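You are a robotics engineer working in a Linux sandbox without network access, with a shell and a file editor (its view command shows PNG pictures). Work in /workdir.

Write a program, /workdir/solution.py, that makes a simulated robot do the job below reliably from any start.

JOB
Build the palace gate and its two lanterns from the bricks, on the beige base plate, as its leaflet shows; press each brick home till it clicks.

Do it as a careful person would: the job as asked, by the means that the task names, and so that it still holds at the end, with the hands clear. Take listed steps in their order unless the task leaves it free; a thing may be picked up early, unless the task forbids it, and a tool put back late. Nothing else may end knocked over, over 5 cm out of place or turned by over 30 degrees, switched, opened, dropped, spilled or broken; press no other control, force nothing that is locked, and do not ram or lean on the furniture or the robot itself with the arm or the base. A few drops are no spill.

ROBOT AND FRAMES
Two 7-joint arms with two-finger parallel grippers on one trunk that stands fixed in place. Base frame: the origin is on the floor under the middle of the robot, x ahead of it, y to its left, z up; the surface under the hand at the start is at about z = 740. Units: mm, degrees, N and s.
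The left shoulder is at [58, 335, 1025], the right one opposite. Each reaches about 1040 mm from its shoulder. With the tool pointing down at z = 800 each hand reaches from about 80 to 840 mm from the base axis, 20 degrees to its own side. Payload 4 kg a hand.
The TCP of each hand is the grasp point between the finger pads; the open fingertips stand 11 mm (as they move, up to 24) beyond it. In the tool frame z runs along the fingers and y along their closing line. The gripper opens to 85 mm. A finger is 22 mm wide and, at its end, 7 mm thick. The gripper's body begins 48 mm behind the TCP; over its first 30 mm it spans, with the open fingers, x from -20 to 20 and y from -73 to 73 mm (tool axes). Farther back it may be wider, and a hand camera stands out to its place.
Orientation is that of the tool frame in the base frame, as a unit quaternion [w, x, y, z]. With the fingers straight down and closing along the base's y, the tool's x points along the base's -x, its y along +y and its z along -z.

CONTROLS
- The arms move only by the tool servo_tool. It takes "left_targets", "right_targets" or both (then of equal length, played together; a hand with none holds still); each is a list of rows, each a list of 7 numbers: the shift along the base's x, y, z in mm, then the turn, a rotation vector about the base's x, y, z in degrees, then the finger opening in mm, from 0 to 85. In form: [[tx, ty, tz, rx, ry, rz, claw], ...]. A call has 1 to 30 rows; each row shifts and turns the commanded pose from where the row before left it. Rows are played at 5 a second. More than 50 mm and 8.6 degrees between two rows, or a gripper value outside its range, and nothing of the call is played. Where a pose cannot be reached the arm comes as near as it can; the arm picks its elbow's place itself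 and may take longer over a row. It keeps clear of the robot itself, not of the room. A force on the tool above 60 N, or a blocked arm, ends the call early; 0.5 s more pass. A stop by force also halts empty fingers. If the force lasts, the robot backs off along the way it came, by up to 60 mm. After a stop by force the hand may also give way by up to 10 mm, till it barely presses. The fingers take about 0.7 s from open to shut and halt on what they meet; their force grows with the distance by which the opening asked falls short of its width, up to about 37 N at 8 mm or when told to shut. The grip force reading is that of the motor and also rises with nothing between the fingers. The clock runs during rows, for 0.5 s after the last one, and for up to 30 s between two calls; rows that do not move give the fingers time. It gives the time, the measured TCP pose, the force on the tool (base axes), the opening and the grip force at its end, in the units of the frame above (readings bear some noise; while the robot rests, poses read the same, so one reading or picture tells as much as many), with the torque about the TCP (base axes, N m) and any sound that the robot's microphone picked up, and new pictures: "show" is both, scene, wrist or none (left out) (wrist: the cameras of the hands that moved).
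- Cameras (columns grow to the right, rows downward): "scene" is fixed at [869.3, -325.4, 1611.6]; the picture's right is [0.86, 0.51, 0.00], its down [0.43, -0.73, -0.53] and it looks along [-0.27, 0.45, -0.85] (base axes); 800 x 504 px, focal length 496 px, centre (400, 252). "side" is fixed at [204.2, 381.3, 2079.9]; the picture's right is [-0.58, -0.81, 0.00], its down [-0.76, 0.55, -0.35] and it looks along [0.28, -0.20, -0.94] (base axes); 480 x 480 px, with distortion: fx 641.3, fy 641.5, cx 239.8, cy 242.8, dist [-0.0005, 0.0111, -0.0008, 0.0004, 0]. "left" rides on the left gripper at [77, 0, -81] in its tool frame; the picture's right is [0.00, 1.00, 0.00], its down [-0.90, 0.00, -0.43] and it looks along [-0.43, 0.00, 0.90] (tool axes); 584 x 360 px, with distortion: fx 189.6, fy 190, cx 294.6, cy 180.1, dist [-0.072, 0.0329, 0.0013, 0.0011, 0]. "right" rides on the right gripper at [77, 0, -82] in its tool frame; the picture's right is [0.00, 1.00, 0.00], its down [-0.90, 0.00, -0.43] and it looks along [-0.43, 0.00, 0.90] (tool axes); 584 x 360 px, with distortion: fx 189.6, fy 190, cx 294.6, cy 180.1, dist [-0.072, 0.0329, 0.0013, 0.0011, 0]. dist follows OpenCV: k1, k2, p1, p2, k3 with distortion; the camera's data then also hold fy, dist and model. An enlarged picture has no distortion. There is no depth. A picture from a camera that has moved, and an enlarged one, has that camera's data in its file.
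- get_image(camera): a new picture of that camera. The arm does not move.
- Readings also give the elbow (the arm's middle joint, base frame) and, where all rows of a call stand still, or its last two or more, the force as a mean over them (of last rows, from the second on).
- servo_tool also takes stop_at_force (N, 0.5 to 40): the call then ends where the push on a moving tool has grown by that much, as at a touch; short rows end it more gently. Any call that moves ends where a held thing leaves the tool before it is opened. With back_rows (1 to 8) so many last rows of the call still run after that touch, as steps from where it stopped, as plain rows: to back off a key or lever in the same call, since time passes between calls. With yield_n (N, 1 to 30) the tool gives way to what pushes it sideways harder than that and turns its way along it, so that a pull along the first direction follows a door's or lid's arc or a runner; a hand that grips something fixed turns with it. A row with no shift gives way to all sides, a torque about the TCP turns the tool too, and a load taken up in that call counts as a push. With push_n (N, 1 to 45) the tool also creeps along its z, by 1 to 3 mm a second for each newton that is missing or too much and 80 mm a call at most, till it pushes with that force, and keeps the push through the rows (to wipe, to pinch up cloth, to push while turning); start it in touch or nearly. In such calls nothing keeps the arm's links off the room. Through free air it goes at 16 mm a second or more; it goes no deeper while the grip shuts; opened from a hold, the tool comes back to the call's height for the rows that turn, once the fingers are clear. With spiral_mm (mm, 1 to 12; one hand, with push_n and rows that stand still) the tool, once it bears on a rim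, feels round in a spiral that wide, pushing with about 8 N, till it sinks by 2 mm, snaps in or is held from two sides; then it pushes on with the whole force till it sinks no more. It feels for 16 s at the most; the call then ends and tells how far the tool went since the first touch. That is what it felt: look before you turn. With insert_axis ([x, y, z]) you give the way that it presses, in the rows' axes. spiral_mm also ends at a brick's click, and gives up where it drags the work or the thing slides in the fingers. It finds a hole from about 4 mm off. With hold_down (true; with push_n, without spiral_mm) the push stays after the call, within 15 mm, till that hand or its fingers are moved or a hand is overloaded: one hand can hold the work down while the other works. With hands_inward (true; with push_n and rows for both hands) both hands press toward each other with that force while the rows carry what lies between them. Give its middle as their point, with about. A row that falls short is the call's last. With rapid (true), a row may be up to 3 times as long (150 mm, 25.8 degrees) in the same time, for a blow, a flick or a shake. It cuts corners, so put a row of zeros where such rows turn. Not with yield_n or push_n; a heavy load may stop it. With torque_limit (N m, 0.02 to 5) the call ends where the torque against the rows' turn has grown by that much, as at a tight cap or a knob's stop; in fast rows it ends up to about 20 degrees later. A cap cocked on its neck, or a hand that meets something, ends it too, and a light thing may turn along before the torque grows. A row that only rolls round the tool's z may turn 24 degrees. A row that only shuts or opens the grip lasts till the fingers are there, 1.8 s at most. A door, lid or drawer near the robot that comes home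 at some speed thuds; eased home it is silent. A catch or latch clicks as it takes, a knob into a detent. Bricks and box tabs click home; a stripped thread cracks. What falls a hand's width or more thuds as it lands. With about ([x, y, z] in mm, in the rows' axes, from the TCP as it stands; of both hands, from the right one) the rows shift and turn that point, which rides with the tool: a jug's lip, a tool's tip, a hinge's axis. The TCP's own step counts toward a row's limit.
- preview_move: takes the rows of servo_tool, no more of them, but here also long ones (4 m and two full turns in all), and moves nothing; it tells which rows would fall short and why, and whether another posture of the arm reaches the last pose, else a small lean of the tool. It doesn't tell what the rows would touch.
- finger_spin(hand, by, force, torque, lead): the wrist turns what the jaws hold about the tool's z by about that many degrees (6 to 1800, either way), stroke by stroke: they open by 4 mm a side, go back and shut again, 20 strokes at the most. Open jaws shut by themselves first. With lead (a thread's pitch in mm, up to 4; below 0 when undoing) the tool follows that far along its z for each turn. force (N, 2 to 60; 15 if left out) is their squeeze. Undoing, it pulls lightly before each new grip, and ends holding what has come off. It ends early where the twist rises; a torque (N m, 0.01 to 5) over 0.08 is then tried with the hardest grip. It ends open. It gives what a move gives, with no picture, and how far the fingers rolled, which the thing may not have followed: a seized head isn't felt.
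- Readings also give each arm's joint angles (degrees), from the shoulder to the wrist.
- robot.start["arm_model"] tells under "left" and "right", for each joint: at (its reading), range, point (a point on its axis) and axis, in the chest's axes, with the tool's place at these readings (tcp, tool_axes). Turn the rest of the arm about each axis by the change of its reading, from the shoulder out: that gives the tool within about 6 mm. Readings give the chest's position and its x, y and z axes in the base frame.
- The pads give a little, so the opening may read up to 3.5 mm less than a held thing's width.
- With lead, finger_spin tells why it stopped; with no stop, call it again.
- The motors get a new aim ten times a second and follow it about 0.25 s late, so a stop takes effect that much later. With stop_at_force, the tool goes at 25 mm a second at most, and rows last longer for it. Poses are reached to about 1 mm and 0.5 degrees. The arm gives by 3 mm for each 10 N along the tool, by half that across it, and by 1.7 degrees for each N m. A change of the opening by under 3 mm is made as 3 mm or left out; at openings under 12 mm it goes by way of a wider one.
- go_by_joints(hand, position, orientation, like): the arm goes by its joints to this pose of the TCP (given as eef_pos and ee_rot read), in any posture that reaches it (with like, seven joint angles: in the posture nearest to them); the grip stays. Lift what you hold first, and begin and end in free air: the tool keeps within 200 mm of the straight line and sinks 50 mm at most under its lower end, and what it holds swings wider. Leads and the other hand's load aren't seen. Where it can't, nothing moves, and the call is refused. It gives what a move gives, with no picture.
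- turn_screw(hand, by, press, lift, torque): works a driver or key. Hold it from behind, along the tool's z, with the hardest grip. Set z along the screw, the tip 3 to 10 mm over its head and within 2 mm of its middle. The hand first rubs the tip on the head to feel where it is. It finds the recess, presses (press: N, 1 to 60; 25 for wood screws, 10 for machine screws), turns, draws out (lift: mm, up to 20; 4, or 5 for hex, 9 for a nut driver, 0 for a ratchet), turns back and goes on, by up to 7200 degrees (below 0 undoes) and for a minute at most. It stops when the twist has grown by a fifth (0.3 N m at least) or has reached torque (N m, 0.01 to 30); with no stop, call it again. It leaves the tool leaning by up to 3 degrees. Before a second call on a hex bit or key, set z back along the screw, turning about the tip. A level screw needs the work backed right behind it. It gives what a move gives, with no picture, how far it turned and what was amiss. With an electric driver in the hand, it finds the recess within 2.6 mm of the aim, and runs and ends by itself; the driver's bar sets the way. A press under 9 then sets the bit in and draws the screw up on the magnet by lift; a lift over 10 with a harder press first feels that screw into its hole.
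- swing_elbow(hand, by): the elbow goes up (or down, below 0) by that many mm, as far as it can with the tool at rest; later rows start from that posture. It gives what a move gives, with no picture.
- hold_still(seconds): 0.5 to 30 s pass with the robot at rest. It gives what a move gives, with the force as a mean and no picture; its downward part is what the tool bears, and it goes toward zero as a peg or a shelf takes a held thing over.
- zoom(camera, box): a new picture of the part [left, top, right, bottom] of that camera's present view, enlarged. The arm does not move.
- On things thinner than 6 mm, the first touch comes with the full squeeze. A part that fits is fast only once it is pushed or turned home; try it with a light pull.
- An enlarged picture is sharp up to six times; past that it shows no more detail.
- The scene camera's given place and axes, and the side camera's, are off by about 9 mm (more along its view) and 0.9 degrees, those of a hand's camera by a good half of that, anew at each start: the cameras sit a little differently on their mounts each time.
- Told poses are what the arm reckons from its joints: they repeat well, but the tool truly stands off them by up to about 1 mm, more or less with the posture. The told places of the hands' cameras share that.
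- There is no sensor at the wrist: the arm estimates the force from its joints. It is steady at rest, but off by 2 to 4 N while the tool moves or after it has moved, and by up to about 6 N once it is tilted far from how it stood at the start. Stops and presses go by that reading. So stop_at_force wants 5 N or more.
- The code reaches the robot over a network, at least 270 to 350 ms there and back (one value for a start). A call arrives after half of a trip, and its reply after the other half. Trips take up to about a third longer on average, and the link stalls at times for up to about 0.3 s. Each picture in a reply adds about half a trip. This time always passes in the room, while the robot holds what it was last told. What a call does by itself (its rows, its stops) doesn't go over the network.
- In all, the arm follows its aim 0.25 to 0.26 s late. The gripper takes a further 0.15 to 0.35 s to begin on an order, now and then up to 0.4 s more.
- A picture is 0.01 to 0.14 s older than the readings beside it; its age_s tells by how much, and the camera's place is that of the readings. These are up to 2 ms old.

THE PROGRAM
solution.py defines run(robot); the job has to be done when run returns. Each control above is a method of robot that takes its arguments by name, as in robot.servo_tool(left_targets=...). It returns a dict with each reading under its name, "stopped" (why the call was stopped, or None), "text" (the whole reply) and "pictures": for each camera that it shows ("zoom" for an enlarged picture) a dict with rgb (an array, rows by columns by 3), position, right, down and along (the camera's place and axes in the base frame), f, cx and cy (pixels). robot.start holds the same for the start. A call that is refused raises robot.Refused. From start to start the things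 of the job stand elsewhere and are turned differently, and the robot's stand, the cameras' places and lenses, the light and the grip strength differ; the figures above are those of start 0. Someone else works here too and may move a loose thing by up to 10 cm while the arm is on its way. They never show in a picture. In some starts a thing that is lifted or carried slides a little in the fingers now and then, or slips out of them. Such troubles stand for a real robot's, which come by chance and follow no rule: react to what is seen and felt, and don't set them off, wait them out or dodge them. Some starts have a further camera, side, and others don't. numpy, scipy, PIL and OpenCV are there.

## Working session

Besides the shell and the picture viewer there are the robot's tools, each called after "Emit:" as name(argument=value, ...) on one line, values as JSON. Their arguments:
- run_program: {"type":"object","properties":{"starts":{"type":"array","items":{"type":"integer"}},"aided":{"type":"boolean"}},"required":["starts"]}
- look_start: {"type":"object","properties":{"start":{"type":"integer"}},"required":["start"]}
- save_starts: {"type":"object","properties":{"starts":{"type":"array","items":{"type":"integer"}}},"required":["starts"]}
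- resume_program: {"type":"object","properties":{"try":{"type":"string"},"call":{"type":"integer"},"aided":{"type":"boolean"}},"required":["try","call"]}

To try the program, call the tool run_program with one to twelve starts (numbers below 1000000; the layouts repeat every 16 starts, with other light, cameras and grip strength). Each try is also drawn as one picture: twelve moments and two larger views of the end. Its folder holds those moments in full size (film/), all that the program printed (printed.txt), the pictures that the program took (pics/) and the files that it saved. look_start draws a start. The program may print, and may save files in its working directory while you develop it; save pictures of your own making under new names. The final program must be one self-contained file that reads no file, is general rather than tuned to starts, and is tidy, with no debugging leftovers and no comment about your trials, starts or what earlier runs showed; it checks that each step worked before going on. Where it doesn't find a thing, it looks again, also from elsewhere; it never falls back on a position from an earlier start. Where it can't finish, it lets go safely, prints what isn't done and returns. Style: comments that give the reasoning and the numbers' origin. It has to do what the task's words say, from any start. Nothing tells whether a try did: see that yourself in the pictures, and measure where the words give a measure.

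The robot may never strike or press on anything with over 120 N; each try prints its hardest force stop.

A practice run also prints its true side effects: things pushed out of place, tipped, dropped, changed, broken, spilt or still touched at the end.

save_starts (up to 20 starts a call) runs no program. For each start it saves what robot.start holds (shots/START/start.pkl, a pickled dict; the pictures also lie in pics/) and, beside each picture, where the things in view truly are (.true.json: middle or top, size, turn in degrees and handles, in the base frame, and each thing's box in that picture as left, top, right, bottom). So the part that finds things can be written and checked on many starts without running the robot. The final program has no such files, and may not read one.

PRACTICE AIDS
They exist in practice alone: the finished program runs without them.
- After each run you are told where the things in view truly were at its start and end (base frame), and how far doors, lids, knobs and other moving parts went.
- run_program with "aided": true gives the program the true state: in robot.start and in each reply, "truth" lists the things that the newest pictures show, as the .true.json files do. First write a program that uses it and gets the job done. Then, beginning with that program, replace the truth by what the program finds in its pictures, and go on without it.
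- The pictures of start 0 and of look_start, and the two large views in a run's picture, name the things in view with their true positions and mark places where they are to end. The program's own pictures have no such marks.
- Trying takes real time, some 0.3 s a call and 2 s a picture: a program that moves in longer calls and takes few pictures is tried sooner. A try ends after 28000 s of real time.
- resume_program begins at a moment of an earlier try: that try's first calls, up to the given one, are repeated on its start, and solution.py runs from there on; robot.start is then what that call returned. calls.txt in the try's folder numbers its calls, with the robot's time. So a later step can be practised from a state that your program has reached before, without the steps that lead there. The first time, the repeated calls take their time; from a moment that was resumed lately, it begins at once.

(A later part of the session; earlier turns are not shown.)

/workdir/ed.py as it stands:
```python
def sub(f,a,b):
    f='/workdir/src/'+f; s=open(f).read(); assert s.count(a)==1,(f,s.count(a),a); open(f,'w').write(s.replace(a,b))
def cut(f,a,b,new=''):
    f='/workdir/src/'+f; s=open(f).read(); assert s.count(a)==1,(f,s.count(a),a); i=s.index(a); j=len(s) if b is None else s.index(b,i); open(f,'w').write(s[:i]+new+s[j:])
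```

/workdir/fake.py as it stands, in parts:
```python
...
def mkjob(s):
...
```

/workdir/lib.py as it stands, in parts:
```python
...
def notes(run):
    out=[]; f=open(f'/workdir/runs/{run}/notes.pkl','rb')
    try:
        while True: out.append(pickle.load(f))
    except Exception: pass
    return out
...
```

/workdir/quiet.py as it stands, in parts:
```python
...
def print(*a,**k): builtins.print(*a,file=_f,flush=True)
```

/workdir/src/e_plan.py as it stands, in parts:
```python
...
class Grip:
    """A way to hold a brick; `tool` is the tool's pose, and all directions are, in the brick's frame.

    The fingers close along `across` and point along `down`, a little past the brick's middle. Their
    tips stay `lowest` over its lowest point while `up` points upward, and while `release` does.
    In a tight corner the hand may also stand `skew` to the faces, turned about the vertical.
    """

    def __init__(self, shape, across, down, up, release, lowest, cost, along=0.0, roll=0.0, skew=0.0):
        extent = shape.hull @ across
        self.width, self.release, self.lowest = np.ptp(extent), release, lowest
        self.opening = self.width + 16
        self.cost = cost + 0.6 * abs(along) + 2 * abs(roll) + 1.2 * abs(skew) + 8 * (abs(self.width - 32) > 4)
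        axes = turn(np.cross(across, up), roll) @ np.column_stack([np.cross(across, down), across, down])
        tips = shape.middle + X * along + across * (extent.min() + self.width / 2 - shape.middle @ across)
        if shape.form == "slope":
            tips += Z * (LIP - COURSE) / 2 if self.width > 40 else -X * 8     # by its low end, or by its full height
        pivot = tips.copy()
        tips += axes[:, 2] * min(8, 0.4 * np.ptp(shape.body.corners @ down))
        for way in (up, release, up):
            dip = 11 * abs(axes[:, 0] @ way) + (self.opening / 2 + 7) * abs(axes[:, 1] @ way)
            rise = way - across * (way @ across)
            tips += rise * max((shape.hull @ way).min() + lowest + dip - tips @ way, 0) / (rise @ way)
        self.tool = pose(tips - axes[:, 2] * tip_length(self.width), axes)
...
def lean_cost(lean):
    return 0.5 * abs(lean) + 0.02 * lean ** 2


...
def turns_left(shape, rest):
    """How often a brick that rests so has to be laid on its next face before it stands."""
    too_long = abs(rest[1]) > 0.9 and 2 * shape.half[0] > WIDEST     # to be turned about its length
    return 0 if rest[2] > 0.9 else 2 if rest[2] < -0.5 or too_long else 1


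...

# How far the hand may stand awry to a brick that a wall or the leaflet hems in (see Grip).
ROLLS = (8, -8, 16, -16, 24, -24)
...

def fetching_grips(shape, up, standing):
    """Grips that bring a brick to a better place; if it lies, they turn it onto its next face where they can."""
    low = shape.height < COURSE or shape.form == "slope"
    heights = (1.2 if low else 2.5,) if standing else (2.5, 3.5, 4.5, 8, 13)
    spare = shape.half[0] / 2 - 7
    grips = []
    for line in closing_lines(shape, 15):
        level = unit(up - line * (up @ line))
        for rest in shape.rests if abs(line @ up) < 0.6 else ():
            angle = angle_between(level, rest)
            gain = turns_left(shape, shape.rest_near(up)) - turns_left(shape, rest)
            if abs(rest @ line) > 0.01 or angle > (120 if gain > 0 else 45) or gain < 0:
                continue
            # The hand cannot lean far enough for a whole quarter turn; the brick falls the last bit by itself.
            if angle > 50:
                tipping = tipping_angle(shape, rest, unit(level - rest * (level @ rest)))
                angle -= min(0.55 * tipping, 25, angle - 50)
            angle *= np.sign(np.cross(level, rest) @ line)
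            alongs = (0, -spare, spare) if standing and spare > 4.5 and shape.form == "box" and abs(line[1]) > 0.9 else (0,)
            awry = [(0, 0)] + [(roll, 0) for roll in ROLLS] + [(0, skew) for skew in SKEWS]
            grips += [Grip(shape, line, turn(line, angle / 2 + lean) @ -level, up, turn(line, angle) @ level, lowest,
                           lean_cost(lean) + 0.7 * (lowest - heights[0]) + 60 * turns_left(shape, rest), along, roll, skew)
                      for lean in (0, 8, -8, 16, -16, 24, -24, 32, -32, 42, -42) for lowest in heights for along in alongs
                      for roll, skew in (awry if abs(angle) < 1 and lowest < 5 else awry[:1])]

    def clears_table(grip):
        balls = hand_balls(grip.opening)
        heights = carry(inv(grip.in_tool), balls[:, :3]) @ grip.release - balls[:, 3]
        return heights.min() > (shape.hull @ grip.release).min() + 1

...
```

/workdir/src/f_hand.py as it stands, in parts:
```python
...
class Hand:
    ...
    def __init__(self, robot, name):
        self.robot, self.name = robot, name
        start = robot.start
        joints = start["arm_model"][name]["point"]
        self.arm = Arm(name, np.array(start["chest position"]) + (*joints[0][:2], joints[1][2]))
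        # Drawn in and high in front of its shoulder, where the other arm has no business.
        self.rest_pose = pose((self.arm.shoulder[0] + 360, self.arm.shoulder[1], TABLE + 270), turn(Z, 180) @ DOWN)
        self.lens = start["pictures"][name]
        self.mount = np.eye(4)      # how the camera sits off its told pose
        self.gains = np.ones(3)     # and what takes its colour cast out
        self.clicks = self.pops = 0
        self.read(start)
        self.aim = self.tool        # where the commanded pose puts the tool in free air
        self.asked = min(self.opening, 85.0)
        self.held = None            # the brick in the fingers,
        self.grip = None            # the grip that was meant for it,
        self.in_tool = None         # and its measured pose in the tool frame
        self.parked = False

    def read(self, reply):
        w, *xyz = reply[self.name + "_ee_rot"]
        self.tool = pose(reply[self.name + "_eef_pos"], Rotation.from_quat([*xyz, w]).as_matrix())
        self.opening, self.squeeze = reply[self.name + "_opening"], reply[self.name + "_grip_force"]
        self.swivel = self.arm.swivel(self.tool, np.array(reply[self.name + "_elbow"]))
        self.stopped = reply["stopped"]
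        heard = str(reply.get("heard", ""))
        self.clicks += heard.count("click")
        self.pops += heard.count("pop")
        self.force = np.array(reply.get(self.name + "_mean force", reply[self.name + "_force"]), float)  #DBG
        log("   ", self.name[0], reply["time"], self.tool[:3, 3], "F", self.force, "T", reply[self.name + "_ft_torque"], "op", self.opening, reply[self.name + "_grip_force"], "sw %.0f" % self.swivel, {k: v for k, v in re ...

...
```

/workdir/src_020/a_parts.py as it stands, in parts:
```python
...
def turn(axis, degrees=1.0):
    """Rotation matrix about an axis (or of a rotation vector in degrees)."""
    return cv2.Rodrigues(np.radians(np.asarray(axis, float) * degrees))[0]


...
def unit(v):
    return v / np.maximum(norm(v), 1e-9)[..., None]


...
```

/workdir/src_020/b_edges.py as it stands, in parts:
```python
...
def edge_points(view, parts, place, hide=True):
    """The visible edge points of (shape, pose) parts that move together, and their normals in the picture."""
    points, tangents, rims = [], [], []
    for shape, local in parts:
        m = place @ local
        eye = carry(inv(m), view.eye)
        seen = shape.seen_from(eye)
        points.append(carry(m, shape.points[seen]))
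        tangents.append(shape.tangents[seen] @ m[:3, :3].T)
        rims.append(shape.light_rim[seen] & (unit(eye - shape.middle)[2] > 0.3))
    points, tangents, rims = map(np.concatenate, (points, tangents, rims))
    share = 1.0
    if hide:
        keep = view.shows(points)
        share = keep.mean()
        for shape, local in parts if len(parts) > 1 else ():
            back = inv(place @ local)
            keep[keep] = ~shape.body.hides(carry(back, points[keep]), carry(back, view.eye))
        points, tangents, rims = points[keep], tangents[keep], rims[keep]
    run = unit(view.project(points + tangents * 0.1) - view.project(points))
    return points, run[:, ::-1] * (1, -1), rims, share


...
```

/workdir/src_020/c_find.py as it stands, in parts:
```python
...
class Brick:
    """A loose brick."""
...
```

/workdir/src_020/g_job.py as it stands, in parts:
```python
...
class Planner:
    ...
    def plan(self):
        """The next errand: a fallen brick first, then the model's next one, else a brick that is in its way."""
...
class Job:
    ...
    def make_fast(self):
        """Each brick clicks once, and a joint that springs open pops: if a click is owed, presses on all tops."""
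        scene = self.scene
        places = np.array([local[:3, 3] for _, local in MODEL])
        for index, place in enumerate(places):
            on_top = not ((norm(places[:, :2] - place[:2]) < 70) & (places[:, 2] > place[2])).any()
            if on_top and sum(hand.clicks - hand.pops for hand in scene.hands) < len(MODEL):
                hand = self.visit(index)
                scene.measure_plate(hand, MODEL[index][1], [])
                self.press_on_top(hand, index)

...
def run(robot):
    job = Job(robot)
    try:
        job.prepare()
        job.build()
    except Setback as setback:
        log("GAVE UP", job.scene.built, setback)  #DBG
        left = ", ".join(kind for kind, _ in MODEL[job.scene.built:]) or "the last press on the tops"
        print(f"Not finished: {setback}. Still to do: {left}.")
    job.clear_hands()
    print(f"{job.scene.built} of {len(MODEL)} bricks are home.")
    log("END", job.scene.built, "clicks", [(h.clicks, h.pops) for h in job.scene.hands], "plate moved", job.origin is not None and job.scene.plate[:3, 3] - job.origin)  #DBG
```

```bash
cd /workdir; cat ev.sh; for s in 0 1 2 3 5 7 9 11 12 15; do echo == $s; grep -E "^(SETBACK|GAVE|REFUSED|END)" runs/020_start$s/log.txt | cut -c1-70 | sed 's/SETBACK //; s/the //g' | uniq -c | awk '{$1=($1>1?$1"x":"");printf "%s;",$0}'; echo; done
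```

```text
#!/bin/bash
# ev.sh RUN_start : events without the readings
grep -E "^(SETBACK|PLAN|ROUND|FALLEN|NEAR|INSPECT|ONTOP|END|GAVE|REFUSED|AFTER|sight)" runs/$1/log.txt | cut -c1-${2:-230}
== 0
 2 DROP red 2x2 False; 6 DROP black slope True; 8 DROP red 2x2 False; 9 red 2x2 slipped out; 13 yellow round slipped out; 15 DROP white round False; 17 DROP orange 2x2 False; END 20 clicks [(13, 0), (7, 0)] plate moved [-3.29 0.6 0. ];
== 1
 7 DROP black slope False; 8 red 2x2 slipped out; 10 DROP teal 2x4 False; 10 teal 2x4 is not where it was; 15 DROP white round False; 15 white round is not where it was; REFUSED it found no way there; nothing moved; END 20 clicks [(13, 1), (8, 0)] plate moved [-1.09 -0.91 0. ];
== 2
 2 DROP red 2x2 False; REFUSED it found no way there; nothing moved; 3 DROP red 2x2 False; 9 DROP red 2x2 False; 11 DROP black slope False; 13 DROP yellow round False; 14 DROP white round False; 15 DROP white round False; END 20 clicks [(11, 0), (9, 0)] plate moved [0.07 2.53 0. ];
== 3
 10 DROP teal 2x4 True; 13 yellow round slipped out; 19 DROP black cap False; END 20 clicks [(17, 0), (3, 0)] plate moved [2.18 1.69 0. ];
== 5
 2 DROP red 2x2 True; 9 DROP red 2x2 True; 13 DROP yellow round False; 16 DROP orange 2x2 True; 19 DROP black cap True;12x 19 there is no way to bring a black cap to its place; GAVE UP 19 there is no way to bring a black cap to its place; END 19 clicks [(16, 1), (4, 0)] plate moved [1.92 3.77 0. ];
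== 7
 0 DROP grey 2x3 True; 1 grey 2x3 is not where it was; 8 DROP red 2x2 False; 9 DROP red 2x2 False; 10 DROP teal 2x4 False;12x 10 no loose teal 2x4 is in sight; GAVE UP 10 no loose teal 2x4 is in sight; END 10 clicks [(2, 0), (8, 0)] plate moved [ 1.71 -0.84 0. ];
== 9
 1 grey 2x3 needs another grip; 6 DROP black slope True; 8 DROP red 2x2 False; 10 DROP teal 2x4 True; REFUSED it found no way there; nothing moved; 13 DROP yellow round False; END 20 clicks [(16, 0), (4, 0)] plate moved [ 4.65 -1.79 0. ];
== 11
 1 grey 2x3 needs another grip; 9 red 2x2 is not where it was; 16 DROP orange 2x2 False; 17 DROP orange 2x2 False; 19 DROP black cap True; END 20 clicks [(5, 0), (15, 0)] plate moved [-5.09 -1.87 0. ];
== 12
 1 fingers did not close on grey 2x3; 4 DROP teal 2x6 False; 5 DROP yellow 2x2 False; 6 DROP black slope False; 9 DROP red 2x2 True; 11 DROP black slope False; 12 DROP black slope True;12x 12 there is no way to bring a black slope to its place; GAVE UP 12 there is no way to bring a black slope to its place; END 12 clicks [(12, 0), (0, 0)] plate moved [4.61 2.18 0. ];
== 15
 1 DROP grey 2x3 False; 3 DROP red 2x2 False; 5 DROP yellow 2x2 True; 9 DROP red 2x2 False; 10 DROP teal 2x4 False; 12 DROP black slope True; 13 DROP yellow round False; 17 DROP orange 2x2 True; END 20 clicks [(11, 0), (9, 0)] plate moved [-0.72 -2.6 0. ];
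```

```bash
cd /workdir; for s in 5 12; do echo == $s; grep -nE "^(SETBACK|PLAN|ROUND|FALLEN|NEAR|sight)|view" runs/020_start$s/log.txt | awk '/DROP black (cap|slope) True/{f=1} f' | head -12 | cut -c1-260; done; grep -B14 -A3 "did not close" runs/020_start12/log.txt | cut -c1-250; cat show.py
```

```text
== 5
1031:SETBACK 19 DROP black cap True
1037:    view 180
1038:ROUND plate 0.83 0.98 [637.57 109.78] found [] missing ['black cap']
1039:FALLEN black cap (array([717.92,  96.33, 742.34]), array([-0.02, -0.01,  1.  ]), 0.8469481618768679, 75.53612060528394)
1042:    view 181
1043:NEAR black cap [(array([717.34,  95.61, 743.2 ]), array([-0., -0.,  1.]), 0.6915669293049054, 57.0416771939192, False), (array([717.35,  95.62, 743.2 ]), array([ 0., -0.,  1.]), 0.7063396257615044, 59.50871750217124, True)]
1044:SETBACK 19 there is no way to bring a black cap to its place
1049:    view 182
1050:ROUND plate 0.81 0.97 [637.62 109.88] found [] missing []
1051:SETBACK 19 there is no way to bring a black cap to its place
1054:    view 183
1055:ROUND plate 0.82 1.00 [637.58 110.03] found [] missing []
== 12
810:SETBACK 12 DROP black slope True
815:    view 133
816:ROUND plate 0.79 1.00 [677.67  27.56] found [] missing ['black slope']
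817:FALLEN black slope (array([688.33,   4.34, 760.51]), array([-0.  , -0.04,  1.  ]), 0.7755032390682806, 64.67649233837864)
820:    view 134
821:NEAR black slope [(array([688.84,   4.6 , 761.38]), array([0.01, 0.  , 1.  ]), 0.7180098816351398, 57.777551416716946, False), (array([688.84,   4.6 , 761.38]), array([0.01, 0.  , 1.  ]), 0.7178791711196278, 57.757029865781575, True)]
822:SETBACK 12 there is no way to bring a black slope to its place
827:    view 135
828:ROUND plate 0.83 0.96 [678.11  27.83] found [] missing []
829:SETBACK 12 there is no way to bring a black slope to its place
832:    view 136
833:ROUND plate 0.83 0.97 [677.71  27.53] found [] missing []
    view 18
seat 0.83 0.59 [0.41 0.23 0.2 ] [-0.03  0.05  0.04]
INSPECT 0 grey 2x3 0.74 gap 0.04 [ 0.22  0.04 -0.  ] True
PLAN 1 grey 2x3 [805.34 389.66 749.6 ] left [725. 384.] up [0. 0. 1.] release [0. 0. 1.] down [ 0.14 -0.01 -0.99] w 48 cost 32
travel left [[639.0, -12.0, 903.0], [796.0, 389.0, 903.0], [804.0, 390.0, 803.0]]  
    l 132.90 [639.2 -12.3 903.4] F [ 0.5 -0.1 -0.8] T [0.03, -0.05, -0.03] op 41.20 0.10 sw 5 
    l 136.70 [796.1 389.4 903.1] F [-0.4 -0.3 -0.8] T [0.19, -0.25, -0.07] op 41.20 0.00 sw 4 
    l 138.30 [803.7 389.6 802.8] F [-1.3 -0.6 -0.2] T [0.12, -0.23, -0.02] op 41.20 0.00 sw 3 
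    l 139.70 [803.6 389.6 802.8] F [-1.35 -0.65 -0.32] T [0.12, -0.22, -0.02] op 64.40 0.10 sw 2 
    view 19
sight grey 2x3 ('0.74', array([0.08, 0.09, 0.  ]), array([0.  , 0.  , 0.03]))
    l 142.60 [803.6 390.5 764.3] F [-1.5 -0.7  0.1] T [0.08, -0.27, 0.1] op 64.40 0.00 sw 2 
    l 144.60 [803.7 390.3 765.2] F [-1.58 -1.12  0.13] T [0.16, -0.32, 0.1] op 0.00 31.60 sw 2 
    l 146.80 [803.4 390.2 765.1] F [-1.75 -1.37 -0.52] T [0.22, -0.23, -0.03] op 64.40 0.10 sw 2 
SETBACK 1 the fingers did not close on the grey 2x3
    l 148.20 [802.7 390.2 796. ] F [-0.6  0.   0.1] T [0.12, -0.08, 0.02] op 64.40 0.00 sw 3 
travel left [[778.0, 388.0, 960.0], [721.0, 360.0, 960.0]]  
    l 150.10 [778.4 388.1 960.9] F [-0.5 -0.7 -0.8] T [0.14, -0.01, -0.09] op 64.40 0.10 sw 6 
from lib import *
import sys
# show.py run n1 n2 ... : notes' fits drawn on views (serial numbers)
N=notes(sys.argv[1]); ims=[]
k=2 if len(sys.argv)<=6 else 1
for n in map(int,sys.argv[2:]):
    es=[e for e in N if e['n']==n and e['tag']!='view']
    v=noteview(N,n,es[0]['camera'] if es else None)
    fits=[Fit(v,noteparts(e),e['pose']) for e in es if e['pose'] is not None]
    im=draw(v,fits,k); im=cv2.resize(im,(876,538) if k==2 else (584,359),interpolation=cv2.INTER_AREA)
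    cv2.putText(im,'%d %s'%(n,' '.join('%s %.2f'%(e['tag'],e['match']) for e in es)),(5,18),0,.6,(0,255,255),1,cv2.LINE_AA); ims.append(im)
c=2 if k==2 else 3
while len(ims)%c: ims.append(ims[0]*0)
cv2.imwrite('v/t.png',np.vstack([np.hstack(ims[i:i+c]) for i in range(0,len(ims),c)]))
```

```bash
cd /workdir; ./py show.py 020_start5 180 181 && cp v/t.png v/a.png; ./py show.py 020_start12 133 134 && cp v/t.png v/b.png; ./py - <<'E'
import cv2,numpy as np
a,b=cv2.imread('/workdir/v/a.png'),cv2.imread('/workdir/v/b.png')
cv2.imwrite('/workdir/v/t.png',cv2.resize(np.vstack([a,b]),None,fx=.75,fy=.75,interpolation=cv2.INTER_AREA))
E
```

```text
(no output)
```

View /workdir/v/t.png

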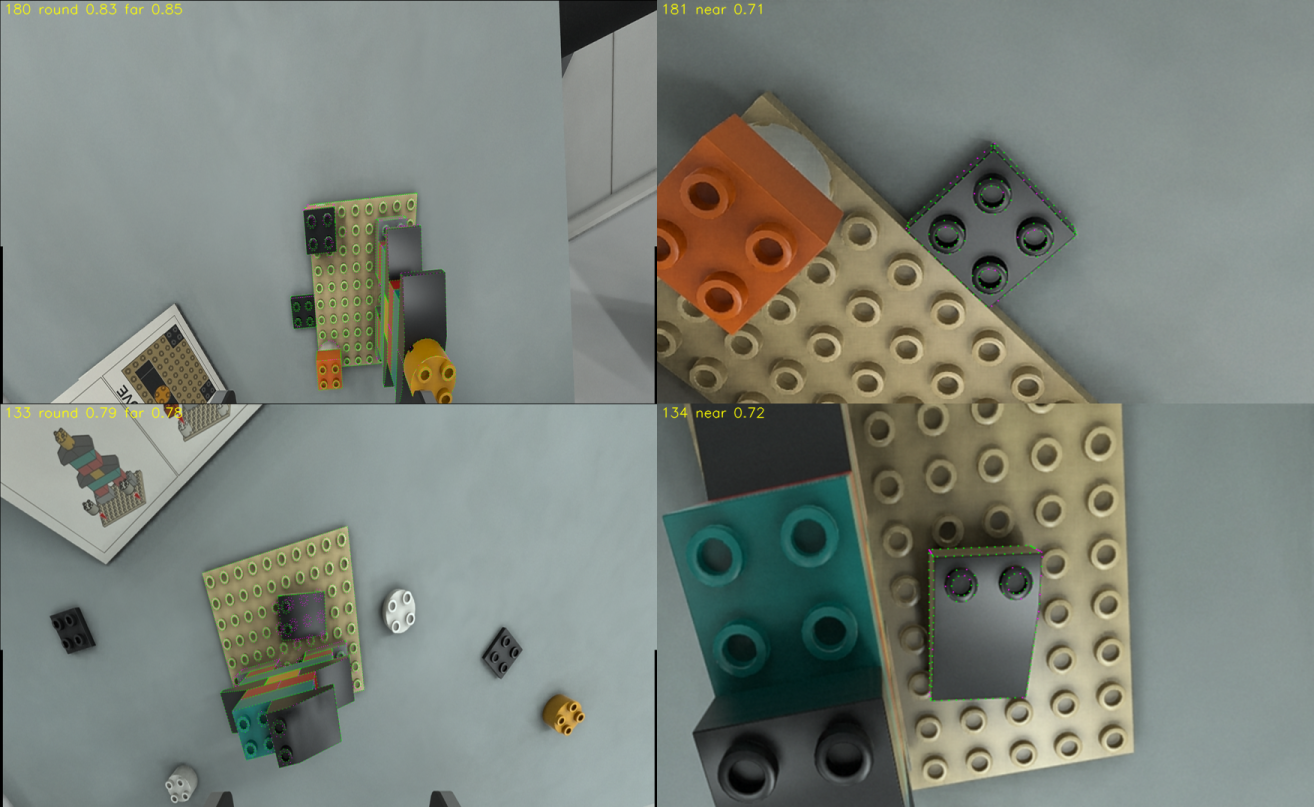

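```bash
cd /workdir; cat > /tmp/e.py <<'E'
from ed import *
sub('e_plan.py','''    In a tight corner the hand may also stand `skew` to the faces, turned about the vertical.
''','''    In a tight corner the hand may stand awry: off the middle `along` the faces, with a `roll` toward
    one of them, or `skew` to them, turned about the vertical.
''')
sub('e_plan.py','''        tips = shape.middle + X * along + across * (extent.min() + self.width / 2 - shape.middle @ across)
''','''        tips = shape.middle + across * (extent.min() + self.width / 2 - shape.middle @ across)
        tips += unit(np.cross(across, up)) * along
''')
cut('e_plan.py','# How far the hand may stand awry','def fetching_grips','''AWRY = [{way: sign * amount} for way, amounts in (("along", (8, 16)), ("roll", (8, 16, 24)), ("skew", (15, 30, 45)))
        for amount in amounts for sign in (1, -1)]


''')
sub('e_plan.py','    spare = shape.half[0] / 2 - 7\n','')
cut('e_plan.py','            alongs = (0, -spare','\n    def clears_table','''            length = np.ptp(shape.hull @ np.cross(line, level))
            awry = [way for way in AWRY if abs(angle) < 1 and abs(way.get("along", 0)) < 0.2 * length + 2]
            grips += [Grip(shape, line, turn(line, angle / 2 + lean) @ -level, up, turn(line, angle) @ level, lowest,
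                           lean_cost(lean) + 0.7 * (lowest - heights[0]) + 60 * turns_left(shape, rest), **way)
                      for lean in (0, 8, -8, 16, -16, 24, -24, 32, -32, 42, -42) for lowest in heights
                      for way in [{}] + awry * (lowest < 5)]
''')
sub('b_edges.py','share = keep.mean()','share = keep.sum() / max(len(keep), 1)')
E
./py /tmp/e.py; cat > /tmp/r5.py <<'E'
from fake import *
for s,built,kind in ((5,19,'black cap'),(12,12,'black slope')):
    N=notes('020_start%d'%s); rd=[e for e in N if e['tag']=='round'][-1]
    r,j=mkjob(s); c=j.scene; c.built=built; c.plate=rd['plate']; c.bricks=[Brick(k,p) for k,p in rd['bricks']]
    for h in c.hands: h.tool=h.rest_pose; h.swivel=0
    try:
        p=j.planner.plan(); print(s,p.brick.kind,p.hand.name,p.cost,p.grip.cost,p.grip.width,p.final)
    except Setback as e: print(s,e)
E
./py /tmp/r5.py; cat tng.py; (timeout 550 ./py fake.py 0 0 1 2 3 4 5 6 7 > /tmp/o1 2>&1 &  timeout 550 ./py fake.py 0 8 9 10 11 12 13 14 15 > /tmp/o2 2>&1; wait; cat /tmp/o1 /tmp/o2)
```

```text
5 black cap left 27.616697822726827 4.8 31.74 False
12 there is no way to bring a black slope to its place
# no-grip Monte Carlo: tng.py seed0 n
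from fake import *
def drop(j,b,rng):
    c=j.scene; sh=b.shape
    for _ in range(300):
        p=b.middle+(c.plate[:3,3]-b.middle)*max(rng.random()*1.5-.5,0)+rng.normal(0,40,3)
        rest=sh.rests[rng.integers(len(sh.rests))] if sh.form!='round' else sh.rests[rng.choice([0,1,3,-1])]
        if abs(rest[0])>.99 and sh.half[0]>30: continue
        onplate=PLATE.body.distance(carry(inv(c.plate),(*p[:2],743)))<0
        P=sh.lying(turn(Z,rng.uniform(0,360))@righting(rest),p,TABLE+10.55*onplate)
        pts=brick_balls(sh,P)[:,:3]
        if p[0]>320 and all(s.distance(carry(inv(q),pts+Z*.3)).min()>0 for s,q in [(s.bounds,q) for s,q in c.known(b)]+c.fixtures) and (onplate or PLATE.body.distance(carry(inv(c.plate),pts*(1,1,0)+Z*743)).min()>0): break
    b.pose=P; return onplate
def setup(s):
    rng=np.random.default_rng(s); r,j=jobs[s%16] if s%16 in jobs else jobs.setdefault(s%16,mkjob(s%16)); r,j=copy.deepcopy((r,j),{id(x):x for x in [*KINDS.values(),PLATE,LEAFLET,WALL]}); c=j.scene
    c.built=int(rng.integers(20))
    for k,_ in MODEL[:c.built]: c.bricks.remove(min((b for b in c.bricks if b.kind==k),key=lambda b:norm(b.middle-c.plate[:3,3])))
    b=min((b for b in c.bricks if b.kind==MODEL[c.built][0]),key=lambda b:norm(b.middle-c.plate[:3,3]))
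    return r,j,b,drop(j,b,rng)
jobs={}
if __name__=='__main__':
  bad=0; n=int(sys.argv[2]); t=time.time()
  for s in range(int(sys.argv[1]),int(sys.argv[1])+n):
    r,j,b,onp=setup(s); c=j.scene; rooms={h:c.room(h,b) for h in c.hands}
    G=fetching_grips(b.shape,b.up,b.standing)
    if not any(can_take(h.arm,b.pose,g,rooms[h]) for g in G for h in c.hands):
        keep=c.bricks; c.bricks=[b]; rooms={h:c.room(h,b) for h in c.hands}
        alone_ok=any(can_take(h.arm,b.pose,g,rooms[h]) for g in G for h in c.hands); bad+=not alone_ok
        pts=carry(b.pose,b.shape.hull)
        print(s,c.built,b.kind,b.up.round(1),b.middle.round(),'P' if onp else '',carry(inv(c.plate),b.middle)[:2].round(),'leaf/wall',[round(so.distance(carry(inv(q),pts)).min()) for so,q in c.fixtures],'neighbours' if alone_ok else 'STUCK',flush=True)
  print(bad,'of',n,time.time()-t)
0 cpu 33/4 sim 538 L L L L L R R L L R5 L [l16w] L [l16w] L R5 R L L L5 L R
1 cpu 34/4 sim 618 L L15 L L10 L10 L10 L5 L15 L5 R10 L10 L5 [r8w] L15 R10 R [l8] R5 L [l16] R10 R R10
2 cpu 22/2 sim 485 R L L L L R R R R L L L R R10 L L10 L L5 R L10
3 cpu 31/3 sim 492 L [l8w] L L L L L L L L R L L L10 L L L5 L L15 L R
4 cpu 24/4 sim 503 L5 R L L L5 L L5 L L5 R5 L L5 L R10 L R L L L10 R
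5 cpu 25/2 sim 474 L L L L L R5 R L L L5 L L5 L15 L L L L L R5 L10
6 cpu 27/3 sim 479 R L10 L L L R R L R R L L L R R10 L10 L L5 L L
7 cpu 23/2 sim 516 R5 L R R L5 R R5 R R L5 L10 L10 L15 R L5 R L5 L L5 R
8 cpu 34/5 sim 452 L L15 L L L L5 L L L L L L R L L L L L15 L L
9 cpu 39/7 sim 527 R L10 L L L R R R R R L [lw] L [l16] L L10 L5 L15 L L L R
10 cpu 28/2 sim 486 R R R R L R R R R L L L L R R R L L5 R L
11 cpu 46/8 sim 603 R [l11] R R R L10 R R R R [l] R [l] R R [l] R R R L5 L L5 L R
12 cpu 24/2 sim 537 R [l8w] L L L L L L L L5 R5 L L R5 R5 R5 L5 R10 L15 R5 L5
13 cpu 30/5 sim 475 R L5 L L L R L L L R L L R5 L5 L L L L L R
14 cpu 24/5 sim 470 R L5 L L L L L L L L5 L L L R5 R L5 L L L R
15 cpu 13/1 sim 489 L R R R L5 R R L L R L L15 L15 R L R10 L L R L15
```

```bash
cd /workdir; cat st.py | head -30; grep -n "'pop\|pop'" runs/0{18,20}_start*/log.txt | cut -c1-220; for s in 1; do grep -B12 -A12 "pop" runs/020_start$s/log.txt | cut -c1-190 | head -60; done
```

```text
import sys,re,glob
for d in sorted(glob.glob(f'runs/{sys.argv[1]}_*')):
    L=open(d+'/log.txt').read().splitlines(); o=[]; cur=''; grip=''
    for l in L:
        if l.startswith('PLAN'): o.append(cur); w=l.split(); cur=w[1]+('' if 'final' in l else 'r')+':'
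        elif l.startswith('LANDED'): cur+='L'
        elif l.startswith('   P '): last=l.split()[1]
        elif l.startswith('PUSHED'): cur+=last+('' if 'clicks 1' in l else 'x' if 'clicks 0' in l else 'cc'); grip=l.split()[-1]
        elif l.startswith('ONTOP'): cur+='T'+last
        elif l.startswith('SETBACK'): cur+=' <%s>'%l.split(' ',2)[2][:45]
    print(d[9:],'grip',grip,' '.join(o+[cur]))
runs/018_start105/log.txt:649:    l 805.80 [598.9  59.2 909.4] F [-0.45 -0.13  4.26] T [0.4, 0.15, -0.23] op 31.60 42.70 sw 1 {'heard': 'pop'}
runs/020_start1/log.txt:261:    l 317.90 [705.   -1.4 829.9] F [-0.08 -0.43  0.42] T [0.12, -0.2, 0.21] op 41.70 0.00 sw 2 {'heard': 'pop'}
runs/020_start5/log.txt:921:    l 1137.10 [660.3  30.4 792.4] F [-0.47  0.92  0.68] T [-0.04, 0.01, -0.09] op 41.50 0.10 sw 3 {'heard': 'pop'}
    l 305.60 [704.7  -1.3 838.6] F [-0.4 -1.7 -0.8] T [0.41, -0.2, 0.13] op 31.60 29.40 sw 3 
    l 306.60 [704.8  -1.3 838.8] F [ 0.3 -1.6 -0.3] T [0.37, -0.08, 0.11] op 31.60 29.80 sw 3 
    l 312.40 [705.3  -1.6 835.3] F [-0.8  -0.07  4.09] T [0.17, -0.1, 0.12] op 31.60 30.00 sw 3 
    view 51
held 0.67 [-1.   -0.43 28.02] d [ 0.14 -0.22  0.16] [ 0.03 -0.21  0.07]
    view 52
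seat 0.78 0.63 [ 1.09 -0.81  0.3 ] [-0.11 -0.01  0.5 ]
LANDED 5 2.40 moved [ 1.21  0.6  -3.3 ] miss [ 0.45 -0.02 -3.25] [ 0.15 -0.22 -0.2 ]
    l 315.20 [705.3  -1.6 832.3] F [ 0.75 -1.21  8.43] T [0.27, -0.02, 0.22] op 31.60 29.50 sw 2 {'heard': 'click'}
   P 12 3.0 [ 0.75 -1.21  8.43] 1
    l 316.50 [705.3  -1.6 832.3] F [-0.38 -0.64  1.97] T [0.22, -0.04, 0.21] op 31.60 30.90 sw 2 
PUSHED 5 yellow 2x2 clicks 1 grip 30.90
    l 317.90 [705.   -1.4 829.9] F [-0.08 -0.43  0.42] T [0.12, -0.2, 0.21] op 41.70 0.00 sw 2 {'heard': 'pop'}
    l 319.10 [705.4  -1.5 860.7] F [ 0.2 -1.1  0.5] T [0.27, -0.25, -0.1] op 41.70 0.00 sw 2 
    view 53
seat 0.78 0.72 [-0.16  0.34  0.17] [-0.1   0.   -0.02]
INSPECT 5 yellow 2x2 0.70 gap 1.02 [-0.23 -0.44  0.  ] True
    l 322.00 [705.4  -1.2 859.7] F [ 0.04 -1.23  0.29] T [0.29, -0.29, -0.07] op 0.00 22.40 sw 2 
    l 323.00 [705.4  -1.3 863.3] F [ 0.7 -0.3 -1. ] T [0.05, -0.17, -0.1] op 0.00 22.20 sw 2 
    l 326.20 [705.6  -1.4 852.4] F [-0.4 -0.8  0.4] T [0.11, -0.28, -0.05] op 0.00 22.20 sw 2 {'stopped': "stopped in row 11 (left hand): the force on the tool changed by as much as was aske
    l 327.80 [705.5  -1.2 851.9] F [-0.97  0.96 11.39] T [0.08, -0.21, -0.01] op 0.00 20.40 sw 3 
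   P 12 0.5 [-0.97  0.96 11.39] 0
    l 329.30 [705.3  -1.3 852. ] F [ 0.48  0.7  16.85] T [0.08, -0.18, -0.04] op 0.00 20.10 sw 2 
   P 18 0.4 [ 0.48  0.7  16.85] 0
    l 330.90 [705.4  -1.4 851.9] F [ 1.88 -0.75 22.24] T [0.26, -0.26, -0.04] op 0.00 20.00 sw 2 
```

```bash
cd /workdir; cat > /tmp/e.py <<'E'
from ed import *
sub('f_hand.py','        self.clicks = self.pops = 0\n','        self.clicks = 0             # joints heard to click home, less those heard to pop open again\n')
sub('f_hand.py','''        self.clicks += heard.count("click")
        self.pops += heard.count("pop")
''','''        self.clicks += heard.count("click") - heard.count("pop")
''')
sub('g_job.py','sum(hand.clicks - hand.pops for hand in scene.hands)','sum(hand.clicks for hand in scene.hands)')
sub('g_job.py','[(h.clicks, h.pops) for h in job.scene.hands]','[h.clicks for h in job.scene.hands]')
E
./py /tmp/e.py; cat runs/020_start*/log.txt | grep -o "'heard': '[^']*'" | sort | uniq -c; cat runs/020_start*/log.txt | grep ^INSPECT | sed 's/.* \([0-9.]*\) gap \([-0-9.]*\).*/\1 \2/' | ./py -c "
import sys,numpy as np
a=np.loadtxt(sys.stdin); print(len(a),np.percentile(a[:,0],[0,1,5,50]),np.percentile(a[:,1],[0,1,5,50,95,99,100]))"; python3 st.py 020 | sed 's/<DROP[^>]*>/D/g' | cut -c1-330
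```

```text
    183 'heard': 'click'
      2 'heard': 'pop'
     10 'heard': 'thud'
196 [0.51 0.54 0.58 0.7 ] [-0.68   -0.4135 -0.28    0.07    0.66    2.272   2.72  ]
start0 grip 36.90  0:L18 1:L18 2: D 2r: 2r: 2:L12 3:L12 4:L25 5:L12 6: D 6r: 6r: 6:L12 7:L25 8: D 8r: 8r: 8:L12 9: <the red 2x2 slipped out> 9r: 9:L18 10:L25 11r: 11:L12 12r: 12:L12 13: <the yellow round slipped out> 13:L12 14:L12 15: D 15r: 15:L12 16:L12 17: D 17r: 17:L12 18:L12 19:L12
start1 grip 29.70  0:L19 1:L19 2:L12 3:L12 4:L26 5:L12T35 6:L12 7: D 7:L19 8: <the red 2x2 slipped out> 8:L19 9:L12 10: D 10r: 10r: <the teal 2x4 is not where it was> 10r: 10r: 10:L25 11r: 11:L12 12r: 12:L12 13:L12 14:L25 15r: 15: D 15r: 15: <the white round is not where it was> 15r: 15r: 15:L12 16:L12 17r: 17:L12 18:L12 19:L12
start11 grip 28.30  0:L18 1r: <the grey 2x3 needs another grip> 1r: 1:L18 2:L12 3:L25 4:L24xT41 5:L12 6:L12 7:L24 8:L12 9r: <the red 2x2 is not where it was> 9r: 9:L12 10r: 10:L24 11:L18 12r: 12:L18 13:L18 14:L12 15:L12 16: D 16:L12 17: D 17r: 17r: 17:L12 18:L12 19: D 19:L25xT18
start12 grip 39.10  0:L19 1r: <the fingers did not close on the grey 2x3> 1r: 1:L19 2:L12 3:L12 4: D 4:L32 5: D 5:L12 6: D 6r: 6r: 6:L19T46 7:L12 8:L12 9: D 9r: 9:L12 10:L25 11: D 11:L12T46 12: D <there is no way to bring a black slope to its> <there is no way to bring a black slope to its> <there is no way to bring a black slop
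start15 grip 28.50  0:L18 1: D 1:L18 2:L12 3: D 3r: 3r: 3:L18 4:L24 5: D 5:L18 6:L24 7:L18 8:L12 9: D 9r: 9:L18 10: D 10:L24xT29 11:L18 12: D 12:L18 13: D 13r: 13:L18 14:L12 15:L12 16:L12 17: D 17r: 17r: 17:L12 18:L12 19:L12
start2 grip 21.90  0:L19xT18 1:L18xT18 2: D 2r: 2r: 2:L12 3: D 3:L12 4:L19xT29 5:L12 6:L18 7:L12 8:L18 9: D 9:L12 10:L19xT29 11: D 11r: 11r: 11:L18 12:L12 13: D 13r: 13:L12 14: D 14:L12 15: D 15r: 15:L12 16:L12 17:L12 18:L12 19:L18
start3 grip 30.80  0:L19 1r: 1:L26 2:L12 3:L27 4:L27 5:L19 6:L26 7:L19 8:L26 9:L19 10: D 10r: 10:L27 11:L12 12:L12 13: <the yellow round slipped out> 13:L12 14:L12 15:L19 16:L26 17:L12 18:L12 19: D 19:L12
start5 grip 29.90  0:L18 1:L18 2: D 2:L12 3:L19 4:L26 5:L12 6:L19 7:L19 8:L12 9: D 9r: 9r: 9:L12 10:L25xT29 11:L12 12:L12 13: D 13r: 13r: 13:L12 14:L12 15:L12 16: D 16:L12 17:L12 18:L25cc 19: D <there is no way to bring a black cap to its p> <there is no way to bring a black cap to its p> <there is no way to bring a black cap to
start7 grip 26.90  0: D 0:L17 1: <the grey 2x3 is not where it was> 1:L23 2:L12 3:L12 4:L23xT18 5:L17 6:L12 7:L17 8: D 8:L17 9: D 9r: 9r: 9:L23xT18 10: D <no loose teal 2x4 is in sight> <no loose teal 2x4 is in sight> <no loose teal 2x4 is in sight> <no loose teal 2x4 is in sight> <no loose teal 2x4 is in sight> <no loose teal 2
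start9 grip 26.90  0:L17 1: <the grey 2x3 needs another grip> 1:L17 2:L12 3:L12 4:L23xT23 5:L12 6: D 6:L23 7:L17 8: D 8r: 8r: 8:L18 9:L12 10: D 10r: 10:L23xT29 11:L12 12r: 12:L12 13: D 13r: 13r: 13:L12 14:L12 15:L12 16:L23 17:L12 18:L12 19:L23
```

```bash
cd /workdir; grep -nE "^(INSPECT|ONTOP|PUSHED) (6|11) |   P (41|46)" -A1 runs/020_start12/log.txt | grep -v '^--' | cut -c1-260; grep -B1 "   P 46" runs/020_start12/log.txt | cut -c1-300;  grep -E "^(INSPECT|ONTOP|PUSHED) 18 " -B6 runs/020_start5/log.txt | cut -c1-200
```

```text
462:PUSHED 6 black slope clicks 1 grip 38.60
463-    l 623.90 [639.7  -2.1 831.3] F [-0.43 -0.02  0.61] T [0.17, -0.07, 0.06] op 41.20 0.10 sw 0 
467:INSPECT 6 black slope 0.65 gap 1.11 [ 0.8   0.12 -0.  ] True
468-    l 627.50 [640.3  -1.9 860.1] F [-0.12 -1.57 -0.28] T [0.33, -0.14, -0.1] op 0.00 20.90 sw 1 
482:   P 41 1.2 [-3.38  0.35 39.66] 0
483-    l 643.10 [640.3   0.9 850.9] F [-4.1   1.23 46.43] T [0.13, -0.19, -0.12] op 0.00 20.30 sw -1 {'stopped': 'stopped in row 4 (left hand): the arm was blocked; the commanded pose is now the measured one', 'stops so far': 1, 'stopped in row 4 (left hand)'
484:   P 46 0.7 [-4.1   1.23 46.43] 0
485-    l 644.60 [640.3   0.9 850.9] F [-2.15  0.62  2.89] T [0.13, -0.17, -0.11] op 0.00 20.50 sw -1 {'stops so far': 1}
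486:ONTOP 6 -12 0
487-    l 645.80 [639.6   2.5 863.7] F [-0.9 -0.5 -1. ] T [0.19, -0.14, -0.16] op 0.00 20.60 sw 0 {'stops so far': 1}
492:INSPECT 6 black slope 0.64 gap 0.27 [-0.14  0.34  0.  ] True
493-PLAN 7 black slope [421.85 102.24 749.6 ] left final up [0. 0. 1.] release [0. 0. 1.] down [ 0.  0. -1.] w 32 cost 7
760:PUSHED 11 black slope clicks 1 grip 39.10
761-    l 1006.10 [642.1  15.1 886.7] F [-0.87  0.2   0.95] T [0.15, -0.1, -0.03] op 41.20 0.00 sw 3 {'stops so far': 1}
765:INSPECT 11 black slope 0.51 gap 2.26 [-2.28  1.42 -0.  ] True
766-    l 1009.80 [642.2  15.1 917.4] F [-0.82  0.1  -1.5 ] T [0.16, 0.02, -0.24] op 0.00 20.40 sw 3 {'stops so far': 1}
780:   P 41 0.8 [-2.49 -0.34 41.22] 0
781-    l 1025.60 [641.6  18.2 909. ] F [-2.48 -1.11 46.96] T [0.23, -0.19, 0.09] op 0.00 21.00 sw 3 {'stopped': 'stopped in row 4 (left hand): the arm was blocked; the commanded pose is now the measured one', 'stops so far': 2, 'stopped in row 4 (left hand)':
782:   P 46 -0.1 [-2.48 -1.11 46.96] 0
783-    l 1027.00 [641.7  18.2 909. ] F [-3.58 -0.13  5.05] T [0.23, -0.21, 0.08] op 0.00 20.20 sw 3 {'stops so far': 2}
784:ONTOP 11 -12 0
785-    l 1028.20 [640.8  18.6 921.4] F [-1.6 -1.4 -1.1] T [0.3, -0.27, -0.04] op 0.00 20.10 sw 4 {'stops so far': 2}
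790:INSPECT 11 black slope 0.54 gap 1.71 [-1.47  0.92 -0.  ] True
791-PLAN 12 black slope [ 672.43 -240.43  749.6 ] right final up [0. 0. 1.] release [0. 0. 1.] down [-0.01 -0.09 -1.  ] w 32 cost 20
    l 643.10 [640.3   0.9 850.9] F [-4.1   1.23 46.43] T [0.13, -0.19, -0.12] op 0.00 20.30 sw -1 {'stopped': 'stopped in row 4 (left hand): the arm was blocked; the commanded pose is now the measured one', 'stops so far': 1, 'stopped in row 4 (left hand)': 'the arm was blocked; the commanded pose i
   P 46 0.7 [-4.1   1.23 46.43] 0
--
    l 1025.60 [641.6  18.2 909. ] F [-2.48 -1.11 46.96] T [0.23, -0.19, 0.09] op 0.00 21.00 sw 3 {'stopped': 'stopped in row 4 (left hand): the arm was blocked; the commanded pose is now the measured one', 'stops so far': 2, 'stopped in row 4 (left hand)': 'the arm was blocked; the commanded pose is
   P 46 -0.1 [-2.48 -1.11 46.96] 0
   P 12 2.8 [1.69 1.36 9.55] 0
    r 1217.20 [660.4  31.2 810.9] F [ 0.91  0.38 20.  ] T [-0.31, 0.49, -0.03] op 31.60 29.80 sw 4 
   P 19 3.0 [ 0.91  0.38 20.  ] 0
    r 1218.80 [660.5  31.2 810.6] F [ 2.37 -0.01 25.52] T [-0.28, 0.72, 0.01] op 31.60 29.80 sw 4 {'heard': 'click'}
   P 25 3.3 [ 2.37 -0.01 25.52] 1
    r 1220.20 [660.5  31.2 810.7] F [ 0.99 -1.41  3.77] T [0.06, 0.28, -0.07] op 31.60 29.90 sw 4 
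PUSHED 18 black cap clicks 2 grip 29.90
    r 1221.60 [660.4  31.5 808.5] F [ 1.08 -1.52  1.25] T [0.46, 0.0, 0.02] op 41.50 0.00 sw 4 
    r 1222.80 [661.   31.3 838.9] F [ 0.1 -2.4 -1.5] T [0.35, 0.13, 0.07] op 41.50 0.00 sw 4 
    view 177
seat 0.74 0.77 [-0.71  0.22  0.12] [ 0.04 -0.09 -0.39]
INSPECT 18 black cap 0.61 gap 0.11 [ 0.52 -1.74  0.  ] True
```

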